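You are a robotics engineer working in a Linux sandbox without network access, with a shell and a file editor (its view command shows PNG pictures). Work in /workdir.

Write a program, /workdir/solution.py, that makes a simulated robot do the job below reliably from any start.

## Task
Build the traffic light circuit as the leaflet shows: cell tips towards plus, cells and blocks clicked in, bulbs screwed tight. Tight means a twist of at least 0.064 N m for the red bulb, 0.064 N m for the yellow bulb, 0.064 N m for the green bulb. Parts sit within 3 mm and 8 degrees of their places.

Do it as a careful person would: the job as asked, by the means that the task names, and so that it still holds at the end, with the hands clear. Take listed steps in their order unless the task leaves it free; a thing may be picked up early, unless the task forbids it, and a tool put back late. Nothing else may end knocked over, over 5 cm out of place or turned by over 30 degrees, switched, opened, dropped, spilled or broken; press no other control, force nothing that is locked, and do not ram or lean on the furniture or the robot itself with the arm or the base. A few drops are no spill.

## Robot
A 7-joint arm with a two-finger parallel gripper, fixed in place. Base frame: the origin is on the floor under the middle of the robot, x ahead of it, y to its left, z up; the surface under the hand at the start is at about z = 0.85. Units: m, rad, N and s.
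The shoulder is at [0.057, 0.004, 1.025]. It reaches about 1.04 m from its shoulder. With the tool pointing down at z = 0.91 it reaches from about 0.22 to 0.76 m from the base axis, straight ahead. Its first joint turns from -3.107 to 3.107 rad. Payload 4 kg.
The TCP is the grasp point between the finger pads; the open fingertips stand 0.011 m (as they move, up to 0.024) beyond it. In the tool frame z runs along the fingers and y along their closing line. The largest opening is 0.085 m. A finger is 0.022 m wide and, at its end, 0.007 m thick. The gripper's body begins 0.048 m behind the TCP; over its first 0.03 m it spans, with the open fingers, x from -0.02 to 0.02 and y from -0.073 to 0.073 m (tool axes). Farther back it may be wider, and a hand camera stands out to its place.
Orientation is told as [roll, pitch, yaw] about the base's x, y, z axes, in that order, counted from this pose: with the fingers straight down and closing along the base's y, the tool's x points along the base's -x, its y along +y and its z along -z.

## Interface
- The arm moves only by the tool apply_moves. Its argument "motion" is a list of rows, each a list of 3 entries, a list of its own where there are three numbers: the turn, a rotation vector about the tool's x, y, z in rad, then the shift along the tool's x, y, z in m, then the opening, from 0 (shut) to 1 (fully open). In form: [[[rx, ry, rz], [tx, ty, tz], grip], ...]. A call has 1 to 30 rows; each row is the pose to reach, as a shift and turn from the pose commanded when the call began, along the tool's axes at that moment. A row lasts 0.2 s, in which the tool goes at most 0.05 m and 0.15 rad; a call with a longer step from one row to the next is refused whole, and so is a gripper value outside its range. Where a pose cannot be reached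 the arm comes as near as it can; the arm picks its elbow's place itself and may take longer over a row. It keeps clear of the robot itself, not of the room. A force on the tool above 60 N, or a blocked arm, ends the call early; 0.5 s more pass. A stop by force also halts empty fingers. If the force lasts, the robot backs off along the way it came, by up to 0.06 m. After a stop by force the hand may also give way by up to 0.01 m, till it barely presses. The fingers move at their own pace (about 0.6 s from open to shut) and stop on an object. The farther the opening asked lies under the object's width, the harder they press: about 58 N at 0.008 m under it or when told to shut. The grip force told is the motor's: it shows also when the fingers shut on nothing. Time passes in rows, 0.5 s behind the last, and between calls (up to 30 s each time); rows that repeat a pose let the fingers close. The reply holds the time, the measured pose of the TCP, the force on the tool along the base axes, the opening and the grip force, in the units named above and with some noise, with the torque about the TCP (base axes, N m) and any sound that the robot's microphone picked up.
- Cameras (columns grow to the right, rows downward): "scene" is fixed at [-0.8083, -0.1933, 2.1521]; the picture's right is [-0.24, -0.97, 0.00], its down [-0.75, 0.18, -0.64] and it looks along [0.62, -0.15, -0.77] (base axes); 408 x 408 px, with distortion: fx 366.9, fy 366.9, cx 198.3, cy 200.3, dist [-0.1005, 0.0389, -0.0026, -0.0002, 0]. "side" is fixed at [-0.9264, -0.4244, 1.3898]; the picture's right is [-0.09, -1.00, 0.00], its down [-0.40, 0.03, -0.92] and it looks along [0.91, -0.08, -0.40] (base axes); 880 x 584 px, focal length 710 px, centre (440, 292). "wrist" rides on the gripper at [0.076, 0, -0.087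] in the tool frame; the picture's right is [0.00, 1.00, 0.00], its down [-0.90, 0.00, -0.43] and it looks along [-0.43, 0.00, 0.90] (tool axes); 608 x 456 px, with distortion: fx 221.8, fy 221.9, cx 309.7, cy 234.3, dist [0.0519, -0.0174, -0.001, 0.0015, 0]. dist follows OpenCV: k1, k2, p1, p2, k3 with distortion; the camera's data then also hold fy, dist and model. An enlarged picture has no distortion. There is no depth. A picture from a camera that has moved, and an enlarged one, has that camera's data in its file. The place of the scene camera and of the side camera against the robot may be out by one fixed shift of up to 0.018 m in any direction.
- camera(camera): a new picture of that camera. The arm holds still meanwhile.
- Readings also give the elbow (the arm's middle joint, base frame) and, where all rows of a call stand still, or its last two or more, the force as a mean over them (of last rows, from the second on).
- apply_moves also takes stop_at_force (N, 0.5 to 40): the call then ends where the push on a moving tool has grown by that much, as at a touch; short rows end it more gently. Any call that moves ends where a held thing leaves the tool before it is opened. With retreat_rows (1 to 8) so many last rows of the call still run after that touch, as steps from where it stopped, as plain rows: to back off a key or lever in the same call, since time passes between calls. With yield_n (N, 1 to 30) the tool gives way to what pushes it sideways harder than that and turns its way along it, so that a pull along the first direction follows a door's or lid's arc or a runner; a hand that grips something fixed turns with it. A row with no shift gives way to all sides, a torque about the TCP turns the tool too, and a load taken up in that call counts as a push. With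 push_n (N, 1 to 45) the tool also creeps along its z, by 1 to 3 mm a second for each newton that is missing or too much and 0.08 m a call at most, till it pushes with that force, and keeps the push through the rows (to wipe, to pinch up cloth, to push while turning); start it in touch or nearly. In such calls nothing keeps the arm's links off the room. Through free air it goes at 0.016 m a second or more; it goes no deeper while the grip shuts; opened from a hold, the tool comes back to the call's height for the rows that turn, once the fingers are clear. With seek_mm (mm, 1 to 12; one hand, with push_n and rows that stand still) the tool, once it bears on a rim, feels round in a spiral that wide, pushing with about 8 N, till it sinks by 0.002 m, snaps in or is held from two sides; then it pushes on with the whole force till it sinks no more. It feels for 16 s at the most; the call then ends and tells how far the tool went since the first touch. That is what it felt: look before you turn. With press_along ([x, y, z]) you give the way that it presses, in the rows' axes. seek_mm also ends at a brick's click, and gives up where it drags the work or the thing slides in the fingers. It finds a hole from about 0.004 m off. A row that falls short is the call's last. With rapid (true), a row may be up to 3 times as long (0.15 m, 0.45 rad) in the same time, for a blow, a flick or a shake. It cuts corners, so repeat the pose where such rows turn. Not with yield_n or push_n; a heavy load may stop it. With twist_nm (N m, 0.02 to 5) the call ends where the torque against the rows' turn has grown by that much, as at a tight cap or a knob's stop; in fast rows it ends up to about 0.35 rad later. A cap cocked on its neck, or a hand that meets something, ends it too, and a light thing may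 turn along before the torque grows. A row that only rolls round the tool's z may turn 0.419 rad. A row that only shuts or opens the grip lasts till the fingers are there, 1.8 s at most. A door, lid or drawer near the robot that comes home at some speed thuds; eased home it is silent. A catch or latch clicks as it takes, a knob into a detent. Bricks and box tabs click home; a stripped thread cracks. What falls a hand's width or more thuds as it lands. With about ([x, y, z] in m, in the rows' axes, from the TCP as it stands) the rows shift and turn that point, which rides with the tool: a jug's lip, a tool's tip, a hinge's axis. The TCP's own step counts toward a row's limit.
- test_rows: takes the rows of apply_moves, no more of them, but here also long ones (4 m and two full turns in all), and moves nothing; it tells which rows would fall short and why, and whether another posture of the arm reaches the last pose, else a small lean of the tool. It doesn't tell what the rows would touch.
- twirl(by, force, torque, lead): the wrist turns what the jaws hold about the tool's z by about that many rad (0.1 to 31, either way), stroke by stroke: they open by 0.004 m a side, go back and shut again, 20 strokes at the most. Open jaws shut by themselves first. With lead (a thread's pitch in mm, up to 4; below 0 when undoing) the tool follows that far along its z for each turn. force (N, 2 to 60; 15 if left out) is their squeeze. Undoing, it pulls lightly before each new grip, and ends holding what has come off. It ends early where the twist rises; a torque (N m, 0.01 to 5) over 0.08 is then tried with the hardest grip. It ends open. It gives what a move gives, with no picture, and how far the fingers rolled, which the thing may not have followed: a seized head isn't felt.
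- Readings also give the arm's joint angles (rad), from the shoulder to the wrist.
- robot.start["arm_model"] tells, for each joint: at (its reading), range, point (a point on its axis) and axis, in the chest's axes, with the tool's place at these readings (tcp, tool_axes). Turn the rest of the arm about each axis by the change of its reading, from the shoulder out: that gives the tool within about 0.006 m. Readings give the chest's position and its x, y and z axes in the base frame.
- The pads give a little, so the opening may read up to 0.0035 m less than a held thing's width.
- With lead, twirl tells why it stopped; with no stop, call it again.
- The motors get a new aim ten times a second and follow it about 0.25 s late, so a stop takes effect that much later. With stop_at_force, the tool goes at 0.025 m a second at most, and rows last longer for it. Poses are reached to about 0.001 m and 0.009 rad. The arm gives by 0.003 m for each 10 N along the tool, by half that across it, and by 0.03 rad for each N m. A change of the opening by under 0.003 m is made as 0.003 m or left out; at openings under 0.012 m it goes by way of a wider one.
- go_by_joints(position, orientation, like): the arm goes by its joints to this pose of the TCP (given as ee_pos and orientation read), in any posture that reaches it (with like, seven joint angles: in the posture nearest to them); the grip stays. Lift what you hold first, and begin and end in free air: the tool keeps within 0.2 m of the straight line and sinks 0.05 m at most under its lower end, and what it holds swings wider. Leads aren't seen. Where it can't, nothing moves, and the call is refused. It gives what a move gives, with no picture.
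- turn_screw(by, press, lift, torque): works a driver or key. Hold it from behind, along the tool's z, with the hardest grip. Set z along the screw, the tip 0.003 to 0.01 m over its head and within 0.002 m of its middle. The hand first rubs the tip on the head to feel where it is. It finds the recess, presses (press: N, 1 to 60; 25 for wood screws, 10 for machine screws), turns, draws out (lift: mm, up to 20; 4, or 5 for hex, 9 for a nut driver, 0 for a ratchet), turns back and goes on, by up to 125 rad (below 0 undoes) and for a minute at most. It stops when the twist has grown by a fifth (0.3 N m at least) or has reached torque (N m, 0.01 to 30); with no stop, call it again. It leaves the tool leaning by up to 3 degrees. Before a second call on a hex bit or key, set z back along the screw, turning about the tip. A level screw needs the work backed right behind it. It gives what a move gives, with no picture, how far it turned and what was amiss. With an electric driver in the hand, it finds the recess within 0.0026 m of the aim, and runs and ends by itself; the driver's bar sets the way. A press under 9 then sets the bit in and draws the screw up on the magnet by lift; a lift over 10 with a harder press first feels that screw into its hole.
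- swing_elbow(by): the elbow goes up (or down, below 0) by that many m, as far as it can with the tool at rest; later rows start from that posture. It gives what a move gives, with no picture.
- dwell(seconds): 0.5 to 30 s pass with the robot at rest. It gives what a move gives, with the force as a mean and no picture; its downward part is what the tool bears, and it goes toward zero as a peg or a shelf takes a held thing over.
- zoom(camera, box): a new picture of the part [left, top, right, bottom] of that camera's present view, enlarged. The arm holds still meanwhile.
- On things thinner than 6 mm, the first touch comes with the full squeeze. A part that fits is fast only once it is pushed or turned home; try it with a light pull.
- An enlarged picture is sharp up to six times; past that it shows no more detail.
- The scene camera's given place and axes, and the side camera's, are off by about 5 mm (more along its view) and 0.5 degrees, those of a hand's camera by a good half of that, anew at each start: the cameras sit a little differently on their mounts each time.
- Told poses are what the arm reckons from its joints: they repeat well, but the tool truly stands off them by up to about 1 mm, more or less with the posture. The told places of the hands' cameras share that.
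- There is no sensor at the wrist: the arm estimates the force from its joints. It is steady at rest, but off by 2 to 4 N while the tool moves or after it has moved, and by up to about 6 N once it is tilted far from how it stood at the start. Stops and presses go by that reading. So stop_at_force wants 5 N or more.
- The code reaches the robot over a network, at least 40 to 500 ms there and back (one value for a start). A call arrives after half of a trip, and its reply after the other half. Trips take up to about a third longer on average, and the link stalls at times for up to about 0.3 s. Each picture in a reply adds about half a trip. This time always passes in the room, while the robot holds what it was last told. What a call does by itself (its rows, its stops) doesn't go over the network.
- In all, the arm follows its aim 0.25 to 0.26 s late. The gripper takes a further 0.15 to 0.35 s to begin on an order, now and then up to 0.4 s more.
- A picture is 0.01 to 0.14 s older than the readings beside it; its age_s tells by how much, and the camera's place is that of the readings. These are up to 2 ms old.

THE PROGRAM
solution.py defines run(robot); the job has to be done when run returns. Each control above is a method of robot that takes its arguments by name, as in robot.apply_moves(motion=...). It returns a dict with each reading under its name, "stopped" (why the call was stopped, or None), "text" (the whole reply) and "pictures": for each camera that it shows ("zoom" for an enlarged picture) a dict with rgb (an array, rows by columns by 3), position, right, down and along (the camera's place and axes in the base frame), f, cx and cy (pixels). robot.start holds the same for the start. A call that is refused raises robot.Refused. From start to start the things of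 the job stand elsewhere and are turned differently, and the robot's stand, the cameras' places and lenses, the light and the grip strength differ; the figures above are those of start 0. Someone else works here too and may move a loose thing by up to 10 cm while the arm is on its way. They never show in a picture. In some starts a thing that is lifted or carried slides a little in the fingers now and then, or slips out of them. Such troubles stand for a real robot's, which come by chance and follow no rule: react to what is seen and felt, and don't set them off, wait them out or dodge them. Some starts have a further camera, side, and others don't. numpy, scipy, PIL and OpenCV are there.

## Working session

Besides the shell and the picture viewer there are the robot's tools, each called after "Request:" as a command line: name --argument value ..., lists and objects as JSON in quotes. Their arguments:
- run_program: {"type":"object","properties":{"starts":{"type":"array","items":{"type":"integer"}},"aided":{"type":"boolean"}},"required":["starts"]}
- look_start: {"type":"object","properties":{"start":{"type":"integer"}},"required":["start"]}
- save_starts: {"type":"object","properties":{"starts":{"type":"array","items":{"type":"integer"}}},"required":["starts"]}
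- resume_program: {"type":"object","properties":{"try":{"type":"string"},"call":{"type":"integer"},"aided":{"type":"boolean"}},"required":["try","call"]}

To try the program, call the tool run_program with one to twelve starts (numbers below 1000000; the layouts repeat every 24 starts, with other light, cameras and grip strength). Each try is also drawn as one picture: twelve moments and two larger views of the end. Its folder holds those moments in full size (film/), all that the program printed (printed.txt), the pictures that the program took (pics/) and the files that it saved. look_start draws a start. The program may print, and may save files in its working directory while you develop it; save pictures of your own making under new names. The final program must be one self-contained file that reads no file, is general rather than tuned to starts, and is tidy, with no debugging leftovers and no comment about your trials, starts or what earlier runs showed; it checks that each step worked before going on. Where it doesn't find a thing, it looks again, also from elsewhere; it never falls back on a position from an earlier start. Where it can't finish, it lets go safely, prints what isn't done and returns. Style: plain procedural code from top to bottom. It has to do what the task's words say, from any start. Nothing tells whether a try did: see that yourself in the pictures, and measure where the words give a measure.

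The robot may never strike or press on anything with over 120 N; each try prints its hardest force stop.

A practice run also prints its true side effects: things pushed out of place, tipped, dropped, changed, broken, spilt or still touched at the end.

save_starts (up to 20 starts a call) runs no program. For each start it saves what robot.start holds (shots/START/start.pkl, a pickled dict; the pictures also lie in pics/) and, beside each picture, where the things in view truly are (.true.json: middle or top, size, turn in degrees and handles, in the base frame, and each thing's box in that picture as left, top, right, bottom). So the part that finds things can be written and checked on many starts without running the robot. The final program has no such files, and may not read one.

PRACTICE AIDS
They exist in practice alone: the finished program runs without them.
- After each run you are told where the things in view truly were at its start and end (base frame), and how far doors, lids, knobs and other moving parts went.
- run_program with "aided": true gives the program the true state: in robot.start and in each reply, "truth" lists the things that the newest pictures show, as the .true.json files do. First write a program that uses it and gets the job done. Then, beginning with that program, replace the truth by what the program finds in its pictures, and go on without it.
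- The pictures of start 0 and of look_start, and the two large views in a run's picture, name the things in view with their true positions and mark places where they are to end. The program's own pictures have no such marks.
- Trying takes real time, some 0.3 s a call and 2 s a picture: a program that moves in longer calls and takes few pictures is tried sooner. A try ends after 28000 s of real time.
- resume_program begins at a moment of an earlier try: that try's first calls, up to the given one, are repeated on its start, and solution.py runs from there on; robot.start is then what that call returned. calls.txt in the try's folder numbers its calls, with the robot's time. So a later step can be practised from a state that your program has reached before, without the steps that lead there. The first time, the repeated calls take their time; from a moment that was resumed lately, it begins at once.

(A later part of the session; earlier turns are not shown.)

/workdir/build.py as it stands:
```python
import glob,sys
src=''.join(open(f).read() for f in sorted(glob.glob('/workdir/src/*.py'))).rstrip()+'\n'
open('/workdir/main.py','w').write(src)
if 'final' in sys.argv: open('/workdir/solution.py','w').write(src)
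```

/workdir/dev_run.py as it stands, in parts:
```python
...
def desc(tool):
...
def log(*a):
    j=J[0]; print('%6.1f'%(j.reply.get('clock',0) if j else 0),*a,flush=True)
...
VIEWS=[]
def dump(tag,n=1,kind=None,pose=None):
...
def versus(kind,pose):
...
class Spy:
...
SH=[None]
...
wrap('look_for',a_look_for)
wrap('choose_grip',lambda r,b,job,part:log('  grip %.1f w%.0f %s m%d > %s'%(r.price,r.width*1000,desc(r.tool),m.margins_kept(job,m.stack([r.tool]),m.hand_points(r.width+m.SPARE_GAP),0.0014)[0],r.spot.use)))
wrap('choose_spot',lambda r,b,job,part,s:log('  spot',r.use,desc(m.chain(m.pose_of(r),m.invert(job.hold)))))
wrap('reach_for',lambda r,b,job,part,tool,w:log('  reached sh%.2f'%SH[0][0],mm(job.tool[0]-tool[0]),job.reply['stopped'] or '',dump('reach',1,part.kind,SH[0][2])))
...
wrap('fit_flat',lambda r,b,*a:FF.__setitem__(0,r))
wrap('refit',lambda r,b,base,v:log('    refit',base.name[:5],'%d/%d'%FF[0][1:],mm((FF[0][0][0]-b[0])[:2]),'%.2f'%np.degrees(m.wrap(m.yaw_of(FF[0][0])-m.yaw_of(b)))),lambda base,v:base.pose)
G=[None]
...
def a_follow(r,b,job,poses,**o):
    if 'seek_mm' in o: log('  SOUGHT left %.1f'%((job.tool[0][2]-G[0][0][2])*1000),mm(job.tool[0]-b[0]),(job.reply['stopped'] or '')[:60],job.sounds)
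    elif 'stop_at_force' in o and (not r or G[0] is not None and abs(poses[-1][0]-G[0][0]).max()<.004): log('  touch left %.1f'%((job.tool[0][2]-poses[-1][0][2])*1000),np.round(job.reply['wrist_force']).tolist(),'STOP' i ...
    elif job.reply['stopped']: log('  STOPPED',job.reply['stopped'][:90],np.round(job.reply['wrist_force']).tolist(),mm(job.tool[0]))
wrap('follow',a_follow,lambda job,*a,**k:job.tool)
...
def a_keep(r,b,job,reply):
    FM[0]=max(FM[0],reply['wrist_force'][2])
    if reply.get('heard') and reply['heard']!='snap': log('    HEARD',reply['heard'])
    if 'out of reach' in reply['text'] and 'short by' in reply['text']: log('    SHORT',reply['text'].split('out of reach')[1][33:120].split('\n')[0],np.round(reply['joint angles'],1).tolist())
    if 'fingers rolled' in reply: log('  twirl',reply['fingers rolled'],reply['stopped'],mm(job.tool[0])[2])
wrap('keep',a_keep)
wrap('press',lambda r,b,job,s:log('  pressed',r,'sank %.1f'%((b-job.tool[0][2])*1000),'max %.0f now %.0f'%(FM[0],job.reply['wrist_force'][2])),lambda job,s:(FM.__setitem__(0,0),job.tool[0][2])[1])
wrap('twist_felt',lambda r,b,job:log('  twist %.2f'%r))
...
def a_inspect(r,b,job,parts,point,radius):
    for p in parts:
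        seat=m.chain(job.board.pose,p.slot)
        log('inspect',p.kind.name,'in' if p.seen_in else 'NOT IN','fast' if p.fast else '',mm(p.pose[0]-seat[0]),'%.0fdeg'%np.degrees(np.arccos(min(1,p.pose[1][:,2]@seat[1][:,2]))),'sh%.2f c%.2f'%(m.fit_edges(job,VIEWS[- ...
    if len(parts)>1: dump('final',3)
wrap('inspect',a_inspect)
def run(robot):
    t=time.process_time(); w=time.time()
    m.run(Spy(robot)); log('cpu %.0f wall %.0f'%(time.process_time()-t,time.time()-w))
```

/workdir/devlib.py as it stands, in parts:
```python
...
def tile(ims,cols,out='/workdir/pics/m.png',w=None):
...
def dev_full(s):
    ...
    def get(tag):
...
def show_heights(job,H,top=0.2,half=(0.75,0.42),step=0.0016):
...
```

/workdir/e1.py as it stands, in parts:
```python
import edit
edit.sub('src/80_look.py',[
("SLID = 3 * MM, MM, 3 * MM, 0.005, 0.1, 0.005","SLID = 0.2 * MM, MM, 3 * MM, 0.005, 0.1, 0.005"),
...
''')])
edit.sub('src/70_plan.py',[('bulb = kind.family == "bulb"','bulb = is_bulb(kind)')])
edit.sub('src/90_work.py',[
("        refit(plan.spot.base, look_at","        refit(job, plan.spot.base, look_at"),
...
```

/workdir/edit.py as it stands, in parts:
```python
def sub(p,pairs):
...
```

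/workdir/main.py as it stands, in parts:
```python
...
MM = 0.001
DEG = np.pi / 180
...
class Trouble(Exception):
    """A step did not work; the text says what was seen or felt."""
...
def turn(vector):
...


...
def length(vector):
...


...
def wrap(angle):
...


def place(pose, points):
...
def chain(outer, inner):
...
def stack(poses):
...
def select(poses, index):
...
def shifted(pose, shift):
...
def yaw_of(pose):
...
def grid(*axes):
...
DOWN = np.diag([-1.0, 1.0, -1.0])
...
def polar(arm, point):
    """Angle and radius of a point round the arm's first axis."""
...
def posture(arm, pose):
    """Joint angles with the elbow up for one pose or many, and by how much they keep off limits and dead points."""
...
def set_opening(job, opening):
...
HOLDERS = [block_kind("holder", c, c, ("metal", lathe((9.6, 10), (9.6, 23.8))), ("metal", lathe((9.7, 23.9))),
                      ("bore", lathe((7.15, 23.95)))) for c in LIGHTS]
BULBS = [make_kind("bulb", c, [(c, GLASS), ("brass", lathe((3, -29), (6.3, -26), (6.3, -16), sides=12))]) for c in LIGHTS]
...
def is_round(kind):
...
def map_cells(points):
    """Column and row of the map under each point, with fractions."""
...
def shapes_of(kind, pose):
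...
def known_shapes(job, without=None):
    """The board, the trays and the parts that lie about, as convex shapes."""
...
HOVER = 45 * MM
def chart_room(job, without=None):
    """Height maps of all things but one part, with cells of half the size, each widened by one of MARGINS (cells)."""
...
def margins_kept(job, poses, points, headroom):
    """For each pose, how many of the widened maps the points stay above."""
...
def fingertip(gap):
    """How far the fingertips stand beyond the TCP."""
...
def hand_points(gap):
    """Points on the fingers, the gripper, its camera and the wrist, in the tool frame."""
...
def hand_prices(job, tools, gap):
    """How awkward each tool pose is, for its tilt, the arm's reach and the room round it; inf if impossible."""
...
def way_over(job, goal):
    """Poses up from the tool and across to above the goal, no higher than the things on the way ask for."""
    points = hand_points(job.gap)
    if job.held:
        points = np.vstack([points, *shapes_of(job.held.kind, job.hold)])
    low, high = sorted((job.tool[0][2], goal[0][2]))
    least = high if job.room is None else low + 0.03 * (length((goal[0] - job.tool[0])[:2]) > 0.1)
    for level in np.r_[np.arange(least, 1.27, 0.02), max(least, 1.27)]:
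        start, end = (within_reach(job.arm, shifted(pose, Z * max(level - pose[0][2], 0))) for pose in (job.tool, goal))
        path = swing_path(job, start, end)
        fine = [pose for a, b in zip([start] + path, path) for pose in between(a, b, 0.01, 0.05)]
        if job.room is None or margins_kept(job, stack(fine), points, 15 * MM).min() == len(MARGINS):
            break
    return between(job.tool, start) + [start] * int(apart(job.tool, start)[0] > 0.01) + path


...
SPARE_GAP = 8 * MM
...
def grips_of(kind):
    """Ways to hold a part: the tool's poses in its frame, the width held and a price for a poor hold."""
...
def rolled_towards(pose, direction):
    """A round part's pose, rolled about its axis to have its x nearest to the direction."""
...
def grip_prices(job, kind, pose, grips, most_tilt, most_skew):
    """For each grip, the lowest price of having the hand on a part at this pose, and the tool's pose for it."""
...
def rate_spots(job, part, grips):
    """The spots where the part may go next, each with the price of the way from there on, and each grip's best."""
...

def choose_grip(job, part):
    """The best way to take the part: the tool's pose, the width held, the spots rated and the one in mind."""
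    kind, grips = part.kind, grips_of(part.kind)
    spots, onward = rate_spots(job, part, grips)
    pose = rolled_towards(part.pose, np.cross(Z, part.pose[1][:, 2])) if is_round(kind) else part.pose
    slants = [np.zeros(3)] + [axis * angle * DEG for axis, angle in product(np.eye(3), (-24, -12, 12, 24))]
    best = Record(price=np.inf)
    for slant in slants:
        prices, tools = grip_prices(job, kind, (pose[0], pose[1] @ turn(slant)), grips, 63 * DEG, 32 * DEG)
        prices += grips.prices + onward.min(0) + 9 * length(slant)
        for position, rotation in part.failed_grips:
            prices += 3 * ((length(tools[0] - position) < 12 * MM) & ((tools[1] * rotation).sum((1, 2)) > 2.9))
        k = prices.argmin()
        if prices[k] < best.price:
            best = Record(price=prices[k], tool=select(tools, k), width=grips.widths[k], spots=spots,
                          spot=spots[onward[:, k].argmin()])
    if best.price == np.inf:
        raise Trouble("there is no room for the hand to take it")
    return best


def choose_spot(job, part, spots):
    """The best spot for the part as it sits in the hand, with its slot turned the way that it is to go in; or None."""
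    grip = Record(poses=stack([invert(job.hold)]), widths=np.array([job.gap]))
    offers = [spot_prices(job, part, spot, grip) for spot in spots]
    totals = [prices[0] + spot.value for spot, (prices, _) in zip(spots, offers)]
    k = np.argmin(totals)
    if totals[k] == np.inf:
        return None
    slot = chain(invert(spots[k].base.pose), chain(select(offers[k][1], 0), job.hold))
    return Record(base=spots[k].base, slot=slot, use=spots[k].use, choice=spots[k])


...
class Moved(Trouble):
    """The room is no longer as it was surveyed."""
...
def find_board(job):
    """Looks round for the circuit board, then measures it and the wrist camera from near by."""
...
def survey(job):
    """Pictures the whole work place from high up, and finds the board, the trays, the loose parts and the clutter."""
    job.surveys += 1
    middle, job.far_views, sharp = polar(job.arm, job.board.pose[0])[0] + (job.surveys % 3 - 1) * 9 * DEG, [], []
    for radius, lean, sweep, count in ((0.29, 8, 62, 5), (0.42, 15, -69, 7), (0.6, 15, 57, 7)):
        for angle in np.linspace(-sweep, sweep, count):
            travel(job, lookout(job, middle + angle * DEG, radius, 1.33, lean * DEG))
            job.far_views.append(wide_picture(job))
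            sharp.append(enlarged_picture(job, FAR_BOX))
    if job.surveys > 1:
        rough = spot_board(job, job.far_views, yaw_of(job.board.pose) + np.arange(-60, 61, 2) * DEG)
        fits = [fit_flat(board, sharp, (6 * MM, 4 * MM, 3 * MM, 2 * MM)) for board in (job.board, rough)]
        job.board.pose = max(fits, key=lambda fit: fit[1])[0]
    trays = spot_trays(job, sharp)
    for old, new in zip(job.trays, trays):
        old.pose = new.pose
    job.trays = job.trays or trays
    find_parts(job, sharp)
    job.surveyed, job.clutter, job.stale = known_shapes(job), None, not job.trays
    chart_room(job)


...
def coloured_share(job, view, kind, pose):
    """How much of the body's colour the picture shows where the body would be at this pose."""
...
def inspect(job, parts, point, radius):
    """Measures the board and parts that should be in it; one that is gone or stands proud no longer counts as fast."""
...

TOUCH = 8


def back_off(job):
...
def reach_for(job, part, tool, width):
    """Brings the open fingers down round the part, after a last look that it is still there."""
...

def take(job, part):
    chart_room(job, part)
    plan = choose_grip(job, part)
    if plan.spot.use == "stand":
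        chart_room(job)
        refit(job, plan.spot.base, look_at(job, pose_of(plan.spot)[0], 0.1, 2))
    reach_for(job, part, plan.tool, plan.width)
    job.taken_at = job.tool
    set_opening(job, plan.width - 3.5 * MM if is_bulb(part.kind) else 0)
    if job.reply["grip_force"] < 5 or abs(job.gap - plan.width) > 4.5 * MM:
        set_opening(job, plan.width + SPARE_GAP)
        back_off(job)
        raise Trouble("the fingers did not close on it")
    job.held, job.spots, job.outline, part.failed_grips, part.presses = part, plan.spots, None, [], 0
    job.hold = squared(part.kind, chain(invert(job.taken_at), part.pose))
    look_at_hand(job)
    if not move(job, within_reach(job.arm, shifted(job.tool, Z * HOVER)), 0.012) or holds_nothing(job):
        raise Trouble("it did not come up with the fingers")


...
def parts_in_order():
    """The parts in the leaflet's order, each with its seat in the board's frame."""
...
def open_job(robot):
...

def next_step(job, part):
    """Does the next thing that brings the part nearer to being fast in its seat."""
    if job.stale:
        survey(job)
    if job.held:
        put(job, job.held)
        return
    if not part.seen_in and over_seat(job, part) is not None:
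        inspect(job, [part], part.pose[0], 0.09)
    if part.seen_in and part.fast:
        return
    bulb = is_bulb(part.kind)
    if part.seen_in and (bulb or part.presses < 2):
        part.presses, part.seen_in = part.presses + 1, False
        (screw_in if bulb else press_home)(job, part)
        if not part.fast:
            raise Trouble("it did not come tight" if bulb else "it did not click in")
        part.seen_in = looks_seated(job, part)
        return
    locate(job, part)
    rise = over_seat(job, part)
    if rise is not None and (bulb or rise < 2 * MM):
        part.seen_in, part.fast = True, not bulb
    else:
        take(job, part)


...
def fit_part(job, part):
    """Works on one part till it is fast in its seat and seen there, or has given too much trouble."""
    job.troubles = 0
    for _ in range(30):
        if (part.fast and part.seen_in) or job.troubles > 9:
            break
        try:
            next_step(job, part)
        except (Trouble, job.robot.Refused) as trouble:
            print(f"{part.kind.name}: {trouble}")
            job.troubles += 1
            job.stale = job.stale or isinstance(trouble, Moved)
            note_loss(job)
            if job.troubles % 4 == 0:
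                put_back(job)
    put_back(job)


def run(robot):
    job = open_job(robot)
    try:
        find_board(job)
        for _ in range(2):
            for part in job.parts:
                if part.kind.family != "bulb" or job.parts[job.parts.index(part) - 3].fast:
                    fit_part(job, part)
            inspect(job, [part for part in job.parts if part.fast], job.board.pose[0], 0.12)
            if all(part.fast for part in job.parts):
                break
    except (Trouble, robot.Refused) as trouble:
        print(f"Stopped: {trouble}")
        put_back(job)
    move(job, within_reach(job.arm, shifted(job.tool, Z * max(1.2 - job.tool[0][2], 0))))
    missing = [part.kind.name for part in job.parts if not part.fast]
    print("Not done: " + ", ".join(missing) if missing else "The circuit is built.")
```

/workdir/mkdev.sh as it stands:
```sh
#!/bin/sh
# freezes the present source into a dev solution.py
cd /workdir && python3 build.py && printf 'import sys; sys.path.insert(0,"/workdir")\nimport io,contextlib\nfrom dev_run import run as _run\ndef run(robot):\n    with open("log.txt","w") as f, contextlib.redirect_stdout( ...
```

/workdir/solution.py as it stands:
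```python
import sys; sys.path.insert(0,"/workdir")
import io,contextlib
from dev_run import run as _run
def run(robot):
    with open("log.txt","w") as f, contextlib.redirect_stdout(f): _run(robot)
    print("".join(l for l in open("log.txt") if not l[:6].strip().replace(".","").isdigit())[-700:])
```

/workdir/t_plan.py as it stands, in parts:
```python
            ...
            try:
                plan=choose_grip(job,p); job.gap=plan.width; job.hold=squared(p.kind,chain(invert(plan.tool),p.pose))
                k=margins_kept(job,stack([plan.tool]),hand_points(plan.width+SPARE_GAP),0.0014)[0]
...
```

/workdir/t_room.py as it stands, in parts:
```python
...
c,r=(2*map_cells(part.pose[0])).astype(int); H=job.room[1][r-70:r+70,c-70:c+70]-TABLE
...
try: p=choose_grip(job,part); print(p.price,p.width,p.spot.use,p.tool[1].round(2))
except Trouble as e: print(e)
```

View /workdir/pics/m.png

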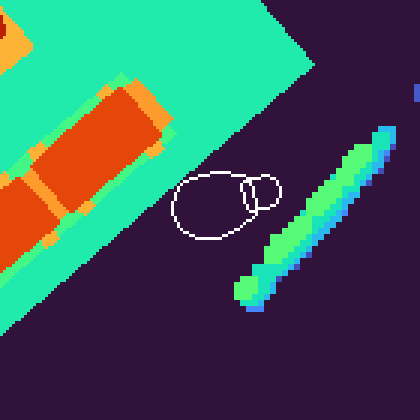

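```bash
cd /workdir; cat > e2.py <<'E'
import edit
edit.sub('src/70_plan.py',[
(("def choose_grip(job, part):","def choose_spot"),'''def retry_prices(part, tools):
    """What speaks against tool poses like those that have failed on this part."""
    return sum(3 * ((length(tools[0] - position) < 12 * MM) & ((tools[1] * rotation).sum((1, 2)) > 2.9))
               for position, rotation in part.failed_grips)


def choose_grip(job, part):
    """The best way to take the part: the tool's pose, the width held, the spots rated and the one in mind; or None."""
    kind, grips = part.kind, grips_of(part.kind)
    spots, onward = rate_spots(job, part, grips)
    pose = rolled_towards(part.pose, np.cross(Z, part.pose[1][:, 2])) if is_round(kind) else part.pose
    offers = []
    for slant in np.vstack([np.zeros(3), np.eye(3), -np.eye(3)]) * 13 * DEG:
        prices, tools = grip_prices(job, kind, (pose[0], pose[1] @ turn(slant)), grips, 63 * DEG, 32 * DEG)
        prices += grips.prices + onward.min(0) + 9 * length(slant) + retry_prices(part, tools)
        k = prices.argmin()
        offers.append(Record(price=prices[k], tool=select(tools, k), width=grips.widths[k], spots=spots,
                             spot=spots[onward[:, k].argmin()]))
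    return cheapest(offers)


def choose_squeeze(job, part):
    """The tool's pose and the width for fingers either side of the part, square to it or not; or None."""
    points, offers = np.vstack(shapes_of(part.kind, part.pose)) - part.pose[0], []
    for yaw, tilt in product(range(0, 360, 10), (0, -25, 25)):
        axes = turn(Z * yaw * DEG) @ DOWN @ turn(Y * tilt * DEG)
        across = points @ axes[:, 1]
        width = np.ptp(across)
        shifts = grid((-8, -4, 0, 4, 8), [0], (5, 1)) * MM + [0, across.min() + width / 2, -fingertip(width)]
        tools = place((part.pose[0], axes), shifts), np.tile(axes, (len(shifts), 1, 1))
        prices = hand_prices(job, tools, width + SPARE_GAP) + 100 * np.abs(shifts[:, 0]) + retry_prices(part, tools)
        offers.append(Record(price=prices.min(), tool=select(tools, prices.argmin()), width=width))
    return cheapest(offers)


'''),
("def retry_prices",'''def cheapest(offers):
    return min((offer for offer in offers if offer.price < np.inf), key=lambda offer: offer.price, default=None)


def retry_prices'''),
])
edit.sub('src/90_work.py',[
('''def take(job, part):
    chart_room(job, part)
    plan = choose_grip(job, part)
''','''def square_up(job, part):
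    """Squeezes a part that lies too awkwardly to be taken, which turns it square with fingers that have room."""
    plan = choose_squeeze(job, part)
    if plan is None:
        raise Moved("there is no room for the hand to take it")
    reach_for(job, part, plan.tool, plan.width)
    while job.reply["grip_force"] < 10 and job.opening > 22 * MM:
        set_opening(job, job.opening - 3.5 * MM)
    set_opening(job, job.gap + SPARE_GAP)
    back_off(job)


def take(job, part):
    chart_room(job, part)
    plan = choose_grip(job, part)
    if plan is None:
        square_up(job, part)
        raise Trouble("it lay too awkwardly to be taken")
'''),
(("def next_step","    if job.held:"),'''def next_step(job, part):
    """Does the next thing that brings the part nearer to being fast in its seat."""
    if job.stale:
        survey(job)
'''),
("            job.stale = job.stale or isinstance(trouble, Moved)\n","            job.stale = job.stale or (isinstance(trouble, Moved) and job.surveys < MOST_SURVEYS)\n"),
("TOUCH = 8\n","TOUCH = 8\nMOST_SURVEYS = 12\n"),
(("def run(robot):","    except (Trouble, robot.Refused)"),'''def bulb_and_holder(job):
    return list(zip(*([part for part in job.parts if part.kind in kinds] for kinds in (BULBS, HOLDERS))))


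def build(job):
    """Fits the parts in their order, then looks the board over; a holder is proved by the tight bulb in it."""
    for part in job.parts:
        if not any(part is bulb and not holder.fast for bulb, holder in bulb_and_holder(job)):
            fit_part(job, part)
    proved = [holder for bulb, holder in bulb_and_holder(job) if bulb.fast]
    job.troubles = 2
    inspect(job, [part for part in job.parts if part.fast and not any(part is holder for holder in proved)], job.board.pose[0], 0.12)


def run(robot):
    job = open_job(robot)
    try:
        find_board(job)
        for _ in range(2):
            if not all(part.fast for part in job.parts):
                build(job)
'''),
])
edit.sub('src/80_look.py',[("known_shapes(job), None, not job.trays\n","known_shapes(job), None, not job.trays and job.surveys < 3\n")])
edit.sub('dev_run.py',[
("wrap('choose_grip',lambda r,b,job,part:log(","wrap('choose_squeeze',lambda r,b,job,part:log('  SQUEEZE',r and '%.1f w%.0f %s'%(r.price,r.width*1000,desc(r.tool))))\nwrap('choose_grip',lambda r,b,job,part:r and log("),
("wrap('choose_spot',lambda r,b,job,part,s:log(","wrap('choose_spot',lambda r,b,job,part,s:r and log("),
("wrap('refit',lambda r,b,base,v:","wrap('refit',lambda r,b,job,base,v:"),("lambda base,v:base.pose","lambda job,base,v:base.pose"),
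("wrap('press',lambda r,b,job,s:","wrap('press',lambda r,b,job:"),("lambda job,s:(FM","lambda job:(FM"),
(("    elif 'stop_at_force' in o and","    elif job.reply['stopped']: log"),""),
("    elif job.reply['stopped']: log","    elif job.reply['stopped'] and 'stop_at_force' not in o: log"),
("FM=[0]\n","""wrap('touch_down',lambda r,b,job,goal:log('  touch left %.1f'%((job.tool[0][2]-goal[0][2])*1000),np.round(job.reply['wrist_force']).tolist(),'' if r else 'NOTHING FELT',job.sounds))
def a_seated(r,b,job,p):
    seat=m.chain(job.board.pose,p.slot)
    log('seated',p.kind.name,r,'fast' if p.fast else '','c%.2f dz%.1f'%(m.coloured_share(job,VIEWS[-1],p.kind,seat),(SH[0][2][0][2]-seat[0][2])*1000),versus(p.kind,seat),dump('seat',1,p.kind,seat))
wrap('looks_seated',a_seated)
class Cap(BaseException): pass
CAP=2200
FM=[0]
"""),
("    FM[0]=max(FM[0]","    if reply.get('clock',0)>CAP: raise Cap()\n    FM[0]=max(FM[0]"),
("    m.run(Spy(robot)); log(","    try: m.run(Spy(robot))\n    except Cap: print('CAP')\n    except Exception: print(traceback.format_exc()[-600:])\n    log("),
("    if len(parts)>1: dump('final',3)","    if len(parts)>1: dump('final',3)"),
])
E
python3 e2.py; python3 build.py; sed -i 's/^try: p=choose_grip.*/p=choose_grip(job,part) or choose_squeeze(job,part); print(p.price,p.width,p.tool[1].round(2))/; /^except Trouble/d' t_room.py; python3 t_room.py 021_start0 sv2 d064; python3 -m pyflakes main.py 2>/dev/null; sed -i 's/plan=choose_grip(job,p); job.gap/plan=choose_grip(job,p); assert plan; job.gap/; s/except Trouble as e/except AssertionError as e/' t_plan.py; python3 t_plan.py 0 3 5 7 8 11 13 16 20 | cut -c1-200
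```

```text
0.7 0.04247343378590768 [[ 0.64 -0.77  0.  ]
 [-0.77 -0.64  0.  ]
 [ 0.    0.   -1.  ]]
== 0 12
yhol(125,r0.67) [5.1 w24 -5/0 m5>lay +30/0] [2.7 w24 +53/0 m5>stand -37/0] [-0.0 w24 -0/0 m5>fit -0/0]
ybut(112,r0.46) [4.9 w40 +15/0 m4>lay -7/0] [2.9 w40 +60/0 m5>stand -30/0] [-0.0 w24 -0/0 m5>fit -0/0]
gbut(91,r0.53) [4.4 w40 -1/0 m5>lay +0/0] [2.9 w40 +60/0 m5>stand -30/0] [-0.0 w24 -0/0 m5>fit -0/0]
== 3 15
bfus(90,r0.63) [4.5 w40 -0/0 m5>lay -0/0] [3.1 w40 +60/0 m5>stand -30/0] [0.2 w24 +0/0 m5>fit +0/0]
rhol(90,r0.60) [5.4 w40 +0/0 m5>lay +0/0] [3.9 w40 +52/0 m5>stand -38/0] [0.9 w24 -8/0 m5>fit -8/0]
yhol(105,r0.52) [5.3 w40 -2/2 m4>lay +15/0] [3.4 w40 +53/0 m5>stand -38/0] [0.4 w24 -8/0 m5>fit -8/0]
rbul(95,r0.44) [9.9 w45 +5/5 m4>lay +2/0] [3.6 w27 -30/0 m5>stand +60/0] [1.0 w27 -15/0 m5>fit -15/0]
ybul(73,r0.55) [18.9 w45 +4/4 m1>lay +5/0] [2.8 w27 -30/0 m5>stand +60/0] [0.4 w27 -7/0 m5>fit -7/0]
gbul(94,r0.43) [10.0 w45 +4/4 m3>lay -3/0] [2.7 w27 -30/0 m5>stand +60/0] [0.3 w27 -8/0 m5>fit -8/0]
rbut(108,r0.36) FAIL 
ybut(90,r0.62) FAIL 
gbut(0,r0.40) FAIL 
== 5 13
rcel(89,r0.81) [7.1 w26 -20/20 m3>lay +5/0] [1.2 w26 +0/0 m5>fit -0/0]
ybul(96,r0.62) [3.9 w27 +2/0 m5>lay +8/0] [2.5 w27 -30/0 m5>stand +60/0] [0.0 w27 +0/0 m5>fit +0/0]
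gbul(96,r0.68) [7.8 w45 +21/6 m3>lay +2/0] [2.5 w27 -30/0 m5>stand +60/0] [0.0 w27 +0/0 m5>fit +0/0]
rbut(90,r0.45) [4.3 w40 +1/1 m5>lay +0/0] [2.9 w40 +53/0 m5>stand -38/0] [0.0 w24 -0/0 m5>fit -0/0]
ybut(90,r0.65) [4.4 w40 -0/0 m5>lay +0/0] [2.9 w40 -37/0 m5>stand +52/0] [0.0 w24 +0/0 m5>fit +0/0]
== 7 14
rhol(104,r0.61) [4.9 w40 -7/0 m4>lay +7/0] [2.9 w40 -37/0 m5>stand +52/0] [0.0 w24 -0/0 m5>fit -0/0]
yhol(104,r0.33) [5.4 w40 +29/3 m5>lay +15/0] [3.0 w40 +53/0 m5>stand -38/0] [0.0 w24 +0/0 m5>fit +0/0]
rbul(95,r0.40) [7.7 w45 +5/5 m3>lay -1/0] [2.5 w27 -30/0 m5>stand +60/0] [0.0 w27 +0/0 m5>fit +0/0]
rbut(91,r0.33) [4.5 w40 +1/1 m5>lay +0/0] [2.9 w40 +60/0 m5>stand -30/0] [0.0 w24 -0/0 m5>fit -0/0]
gbut(90,r0.64) [4.4 w40 -0/0 m5>lay -0/0] [2.9 w40 +60/0 m5>stand -30/0] [0.0 w24 -0/0 m5>fit -0/0]
== 8 15
rhol(103,r0.69) [5.9 w40 +10/3 m3>lay +22/0] [2.9 w40 +60/0 m5>stand -30/0] [0.0 w24 +0/0 m5>fit +0/0]
rbul(95,r0.77) [9.4 w45 +22/5 m4>lay -2/0] [2.8 w27 -30/0 m5>stand +60/0] [0.2 w27 +8/0 m5>fit +8/0]
gbul(94,r0.59) [8.8 w45 +4/4 m4>lay -3/0] [2.5 w27 -30/0 m5>stand +60/0] [0.0 w27 +0/0 m5>fit +0/0]
rbut(107,r0.46) [6.9 w40 +9/4 m4>lay -8/0] [2.9 w40 +60/0 m5>stand -30/0] [0.0 w24 -0/0 m5>fit -0/0]
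ybut(90,r0.68) [4.4 w40 +7/1 m5>lay +7/0] [2.9 w40 +60/0 m5>stand -30/0] [0.0 w24 -0/0 m5>fit -0/0]
== 11 13
rcel(88,r0.67) [4.0 w26 +2/0 m5>fit -0/0]
yhol(88,r0.80) [4.9 w40 +25/2 m5>lay +23/0] [2.9 w40 +60/0 m5>stand -30/0] [0.0 w24 -0/0 m5>fit -0/0]
rbul(94,r0.69) [4.1 w27 +11/10 m5>lay +0/0] [2.5 w27 -30/0 m5>stand +60/0] [0.0 w27 -0/0 m5>fit -0/0]
ybul(72,r0.53) [4.9 w27 +22/19 m5>lay -7/0] [2.5 w27 -30/0 m5>stand +60/0] [0.0 w27 -0/0 m5>fit -0/0]
gbul(92,r0.50) [8.6 w27 +24/21 m3>lay +10/0] [2.5 w27 -30/0 m5>stand +60/0] [0.0 w27 +0/0 m5>fit +0/0]
== 13 14
yhol(91,r0.72) [4.6 w40 +15/2 m5>lay +15/0] [3.0 w40 -37/0 m5>stand +52/0] [0.0 w24 -0/0 m5>fit -0/0]
ghol(91,r0.77) [5.7 w40 -31/1 m4>stand +60/0] [0.0 w24 +0/0 m5>fit +0/0]
rbul(95,r0.59) [6.8 w45 +5/5 m4>lay -3/0] [2.5 w27 -30/0 m5>stand +60/0] [0.0 w27 +0/0 m5>fit +0/0]
rbut(90,r0.62) [5.0 w40 +0/0 m4>lay +0/0] [3.0 w40 -37/0 m5>stand +52/0] [0.0 w24 -0/0 m5>fit -0/0]
== 16 12
rcel(89,r0.83) [11.0 w50 +50/1 m2>lay +6/0] [1.2 w26 +0/0 m5>fit +0/0]
rhol(104,r0.77) [5.1 w40 +23/0 m5>lay +37/0] [2.9 w40 -37/0 m5>stand +52/0] [0.0 w24 +0/0 m5>fit +0/0]
ybul(94,r0.50) [19.3 w45 +17/17 m1>lay +0/0] [2.5 w27 -30/0 m5>stand +60/0] [0.0 w27 +0/0 m5>fit +0/0]
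gbul(93,r0.70) [8.8 w45 +10/3 m4>lay +5/0] [2.5 w27 -30/0 m5>stand +60/0] [0.0 w27 +0/0 m5>fit +0/0]
== 20 13
bfus(109,r0.45) [4.5 w40 -4/1 m5>lay +15/0] [2.9 w40 +60/0 m5>stand -30/0] [0.0 w24 +0/0 m5>fit +0/0]
rhol(105,r0.63) [4.9 w40 +2/2 m4>lay +15/0] [2.9 w40 +52/0 m5>stand -38/0] [0.0 w24 +0/0 m5>fit +0/0]
rbul(94,r0.63) [4.6 w27 -15/10 m4>lay -8/0] [2.5 w27 -30/0 m5>stand +60/0] [0.0 w27 +0/0 m5>fit +0/0]
ybul(74,r0.36) [5.4 w27 -52/4 m4>stand +22/0] [0.0 w27 -0/0 m5>fit -0/0]
gbul(95,r0.67) [6.6 w45 +21/5 m5>lay +2/0] [2.5 w27 -30/0 m5>stand +60/0] [0.0 w27 -0/0 m5>fit -0/0]
```

```bash
cd /workdir; cat > t_fit.py <<'E'
from devlib import *
from main import *
import sys
np.set_printoptions(precision=2,suppress=True)
job=dev_full(3); job.parts=parts_in_order()
for p in job.parts[:9]: p.pose=chain(job.board.pose,p.slot)
chart_room(job)
for p in job.parts[9:]:
    seat=chain(job.board.pose,p.slot); print(polar(job.arm,seat[0]),yaw_of(seat)-polar(job.arm,seat[0])[0])
    for flip in (0,np.pi):
      for tilt in (-25,-15,-8,0,8,15,25):
        R=seat[1]@turn(Z*(flip+np.pi/2))@DOWN@turn(Y*tilt*DEG); t=seat[0]+R@[0,0,.007-fingertip(.024)],R
        j,s=posture(job.arm,t); j2,s2=posture(job.arm,shifted(t,Z*HOVER))
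        if p is job.parts[9]: print('  ',round(flip),tilt,j,'%.2f %.2f'%(s,s2),margins_kept(job,stack([t]),hand_points(.032),.0014))
print(job.arm.limits.T)
E
python3 t_fit.py
```

```text
(np.float64(0.11007764390068099), np.float64(0.31393951970485817)) -1.6799759564856782
   0 -25 [0.19 0.03 0.   2.56 0.62 0.14 2.35] -0.16 -0.03 [0]
   0 -15 [0.15 0.09 0.   2.39 0.1  0.4  2.91] -0.15 -0.19 [0]
   0 -8 [0.13 0.15 0.   2.28 0.03 0.58 2.99] -0.23 -0.24 [0]
   0 0 [ 0.11  0.23  0.    2.15 -0.    0.76  3.03] -0.28 -0.28 [0]
   0 8 [ 0.1   0.32  0.    2.02 -0.02  0.94  3.06] -0.30 -0.30 [0]
   0 15 [ 0.09  0.41  0.    1.91 -0.03  1.08  3.07] -0.32 -0.31 [0]
   0 25 [ 0.08  0.54  0.    1.76 -0.03  1.28  3.08] -0.33 -0.32 [0]
   3 -25 [ 0.08  0.54  0.    1.76 -0.03  1.28 -0.06] 0.61 0.49 [0]
   3 -15 [ 0.09  0.41  0.    1.91 -0.03  1.08 -0.07] 0.52 0.59 [0]
   3 -8 [ 0.1   0.32  0.    2.02 -0.02  0.94 -0.08] 0.41 0.49 [0]
   3 0 [ 0.11  0.23  0.    2.15 -0.    0.76 -0.11] 0.28 0.36 [0]
   3 8 [ 0.13  0.15  0.    2.28  0.03  0.58 -0.15] 0.15 0.24 [0]
   3 15 [ 0.15  0.09  0.    2.39  0.1   0.4  -0.23] 0.04 0.13 [0]
   3 25 [ 0.19  0.03  0.    2.56  0.62  0.14 -0.79] -0.16 -0.03 [0]
(np.float64(-0.08156343507712806), np.float64(0.3131343043886443)) -1.488334877507869
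(np.float64(-0.26738755303563827), np.float64(0.32364820892043156)) -1.302510759549359
[[-3.05 -2.2  -3.05  0.03 -3.05 -2.04 -3.05]
 [ 3.05  2.2   3.05  2.53  3.05  2.04  3.05]]
```

```bash
cd /workdir; cat >> t_fit.py <<'E'
R=seat[1]@turn(Z*(np.pi*1.5))@DOWN; t=seat[0]+R@[0,0,.007-fingertip(.024)],R
P=hand_points(.032); W=place(t,P); c=np.rint(2*map_cells(W)+.5).astype(int); h=job.room[1][c[:,1],c[:,0]]; bad=W[:,2]-.0014<h
print(bad.sum(),(P[bad]*1000)[::7].round(),h[bad][::7], W[bad][::7,2])
tile([show_heights(job,job.room[1],top=.1,half=(0.65,0.36),step=.0016)],1)
E
python3 t_fit.py | tail -12
```

```text
 [ -23.    0.  -45.]
 [ -23.   44.  -63.]
 [  -8.  -22.  -45.]
 [ -56.  -15.  -94.]
 [ -56.   15. -109.]
 [ -43.    0. -123.]
 [ -30.  -15. -109.]
 [ -30.   15. -123.]] [1.21 1.21 1.21 1.21 1.21 1.21 1.21 1.21 1.21 1.21 1.21 1.21 1.21 1.21
 1.21 1.21 1.21 1.21 1.21 1.21 1.21 1.21 1.21 1.21 1.21 1.21 1.21 1.21
 1.21 1.21 1.21 1.21 1.21 1.21 1.21 1.21 1.21 1.21] [0.9  0.9  0.89 0.89 0.88 0.91 0.96 0.94 0.9  0.9  0.89 0.9  0.9  0.91
 0.89 0.91 0.93 0.91 0.99 0.96 0.94 1.   1.01 1.03 1.05 1.11 1.14 1.17
 1.2  1.   0.94 0.96 0.94 0.99 1.01 1.02 1.01 1.02]
```

View /workdir/pics/m.png

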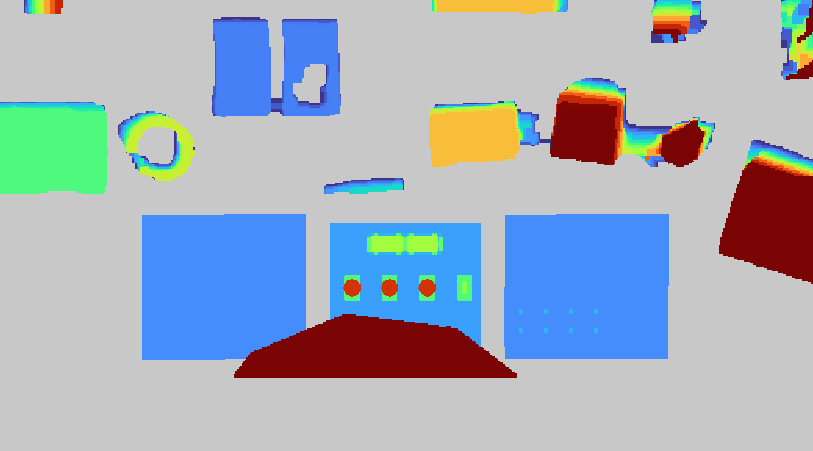

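```bash
cd /workdir
./mkdev.sh
```

```text
(no output)
```

Request:
run_program --starts '[3,5]' --aided true

```text
start 3: the program ran to its end; ended at 2205 s after 1108 calls; force stops 0; side effects: lights key red is still touched; picture: runs/022_start3/film.png
truly, at the start (base frame, m): circuit board middle [0.43, -0.05, 0.871], turned -90.0 degrees; round cell middle [0.429, -0.334, 0.881], turned 149.0 degrees; round cell middle [0.43, -0.255, 0.881], turned -4.0 degrees; fuse block middle [0.431, -0.499, 0.862], turned -90.0 degrees; red bulb holder middle [0.652, 0.091, 0.862], turned 38.0 degrees; yellow bulb holder middle [0.561, 0.141, 0.866], turned 1.0 degrees; green bulb holder middle [0.3, 0.317, 0.866], turned -180.0 degrees; red bulb middle [0.293, -0.376, 0.864], turned 122.0 degrees; yellow bulb middle [0.56, -0.236, 0.862], turned -77.0 degrees; green bulb middle [0.432, -0.193, 0.864], turned -9.0 degrees; red button block middle [0.403, 0.096, 0.865], turned -84.0 degrees; yellow button block middle [0.636, 0.22, 0.862], turned -12.0 degrees; green button block middle [0.375, 0.24, 0.876], turned -90.0 degrees; board marker middle [0.585, 0.02, 0.859], turned 94.0 degrees; plug block board middle [0.43, 0.24, 0.859], turned -90.0 degrees; big barcoded slide box middle [0.67, -0.16, 0.877], turned -86.0 degrees
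truly, at the end (base frame, m): circuit board middle [0.427, -0.051, 0.871], turned -89.0 degrees; round cell middle [0.495, -0.079, 0.887], turned -89.0 degrees; round cell middle [0.494, -0.021, 0.888], turned -89.0 degrees; fuse block middle [0.427, -0.146, 0.878], turned 91.0 degrees; red bulb holder middle [0.423, 0.034, 0.883], turned -89.0 degrees; yellow bulb holder middle [0.425, -0.026, 0.883], turned -89.0 degrees; green bulb holder middle [0.426, -0.086, 0.882], turned -89.0 degrees; red bulb middle [0.423, 0.034, 0.915], turned 102.0 degrees; yellow bulb middle [0.425, -0.026, 0.916], turned -151.0 degrees; green bulb middle [0.426, -0.086, 0.915], turned -45.0 degrees; red button block middle [0.482, 0.225, 0.938], turned 63.0 degrees; yellow button block middle [0.636, 0.22, 0.862], turned -12.0 degrees; green button block middle [0.375, 0.24, 0.876], turned -90.0 degrees; plug block board middle [0.43, 0.24, 0.859], turned -90.0 degrees; parcel tape roll middle [0.65, 0.34, 0.874], turned 90.0 degrees; board marker middle [0.585, 0.02, 0.859], turned 94.0 degrees
round cell: it no longer lies as it did
round cell: it is not where it was looked for
green holder: it does not go onto its place on the circuit board
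green holder: it does not go onto its place on the circuit board
green holder: it does not go onto its place on the circuit board
green holder: it does not go onto its place on the circuit board
red bulb: it has slid in the fingers
yellow bulb: it has slid in the fingers
green bulb: it has slid in the fingers
green bulb: it has slid in the fingers
green bulb: it has slid in the fingers
CAP

start 5: the program ran to its end; ended at 2200 s after 1503 calls; force stops 0; side effects: none; picture: runs/022_start5/film.png
truly, at the start (base frame, m): circuit board middle [0.48, -0.1, 0.871], turned -90.0 degrees; round cell middle [0.484, -0.45, 0.881], turned 49.0 degrees; round cell middle [0.642, -0.559, 0.863], turned -143.0 degrees; fuse block middle [0.425, -0.47, 0.875], turned -90.0 degrees; red bulb holder middle [0.516, 0.199, 0.879], turned -93.0 degrees; yellow bulb holder middle [0.511, 0.119, 0.879], turned -93.0 degrees; green bulb holder middle [0.521, 0.279, 0.879], turned -93.0 degrees; red bulb middle [0.54, -0.39, 0.877], turned -90.0 degrees; yellow bulb middle [0.626, -0.243, 0.864], turned -23.0 degrees; green bulb middle [0.61, -0.399, 0.864], turned 83.0 degrees; red button block middle [0.513, 0.046, 0.862], turned -172.0 degrees; yellow button block middle [0.699, 0.117, 0.862], turned -24.0 degrees; green button block middle [0.406, 0.205, 0.876], turned -93.0 degrees; board marker middle [0.635, -0.03, 0.859], turned 94.0 degrees; big barcoded slide box middle [0.72, -0.21, 0.877], turned -86.0 degrees; bulb board middle [0.48, -0.39, 0.862], turned -90.0 degrees
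truly, at the end (base frame, m): circuit board middle [0.479, -0.1, 0.871], turned -90.0 degrees; round cell middle [0.547, -0.07, 0.887], turned -89.0 degrees; round cell middle [0.547, -0.128, 0.887], turned -89.0 degrees; fuse block middle [0.477, -0.195, 0.878], turned -90.0 degrees; red bulb holder middle [0.476, -0.015, 0.882], turned -90.0 degrees; yellow bulb holder middle [0.477, -0.075, 0.882], turned -90.0 degrees; green bulb holder middle [0.477, -0.135, 0.882], turned -90.0 degrees; red bulb middle [0.476, -0.015, 0.915], turned 29.0 degrees; yellow bulb middle [0.477, -0.074, 0.915], turned 169.0 degrees; green bulb middle [0.473, -0.465, 0.882], turned 102.0 degrees; red button block middle [0.513, 0.046, 0.862], turned -172.0 degrees; yellow button block middle [0.699, 0.117, 0.862], turned -24.0 degrees; green button block middle [0.406, 0.205, 0.876], turned -93.0 degrees; bulb board middle [0.479, -0.391, 0.862], turned -90.0 degrees; flower vase middle [0.706, -0.537, 0.915], turned 89.0 degrees; clock box middle [0.73, -0.39, 0.89], turned -98.0 degrees
round cell: there is no room for the hand to take it
round cell: there is no room for the hand to take it
round cell: there is no room for the hand to take it
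round cell: there is no room for the hand to take it
round cell: there is no room for the hand to take it
round cell: there is no room for the hand to take it
red bulb: it is not where it was looked for
red bulb: it has slid in the fingers
yellow bulb: it no longer lies as it did
yellow bulb: it is not where it was looked for
yellow bulb: it has slid in the fingers
yellow bulb: it is not where it was looked for
green bulb: it has slid in the fingers
CAP
```

```bash
cd /workdir; ls runs | tail -3
```

```text
021_start0
022_start3
022_start5
```

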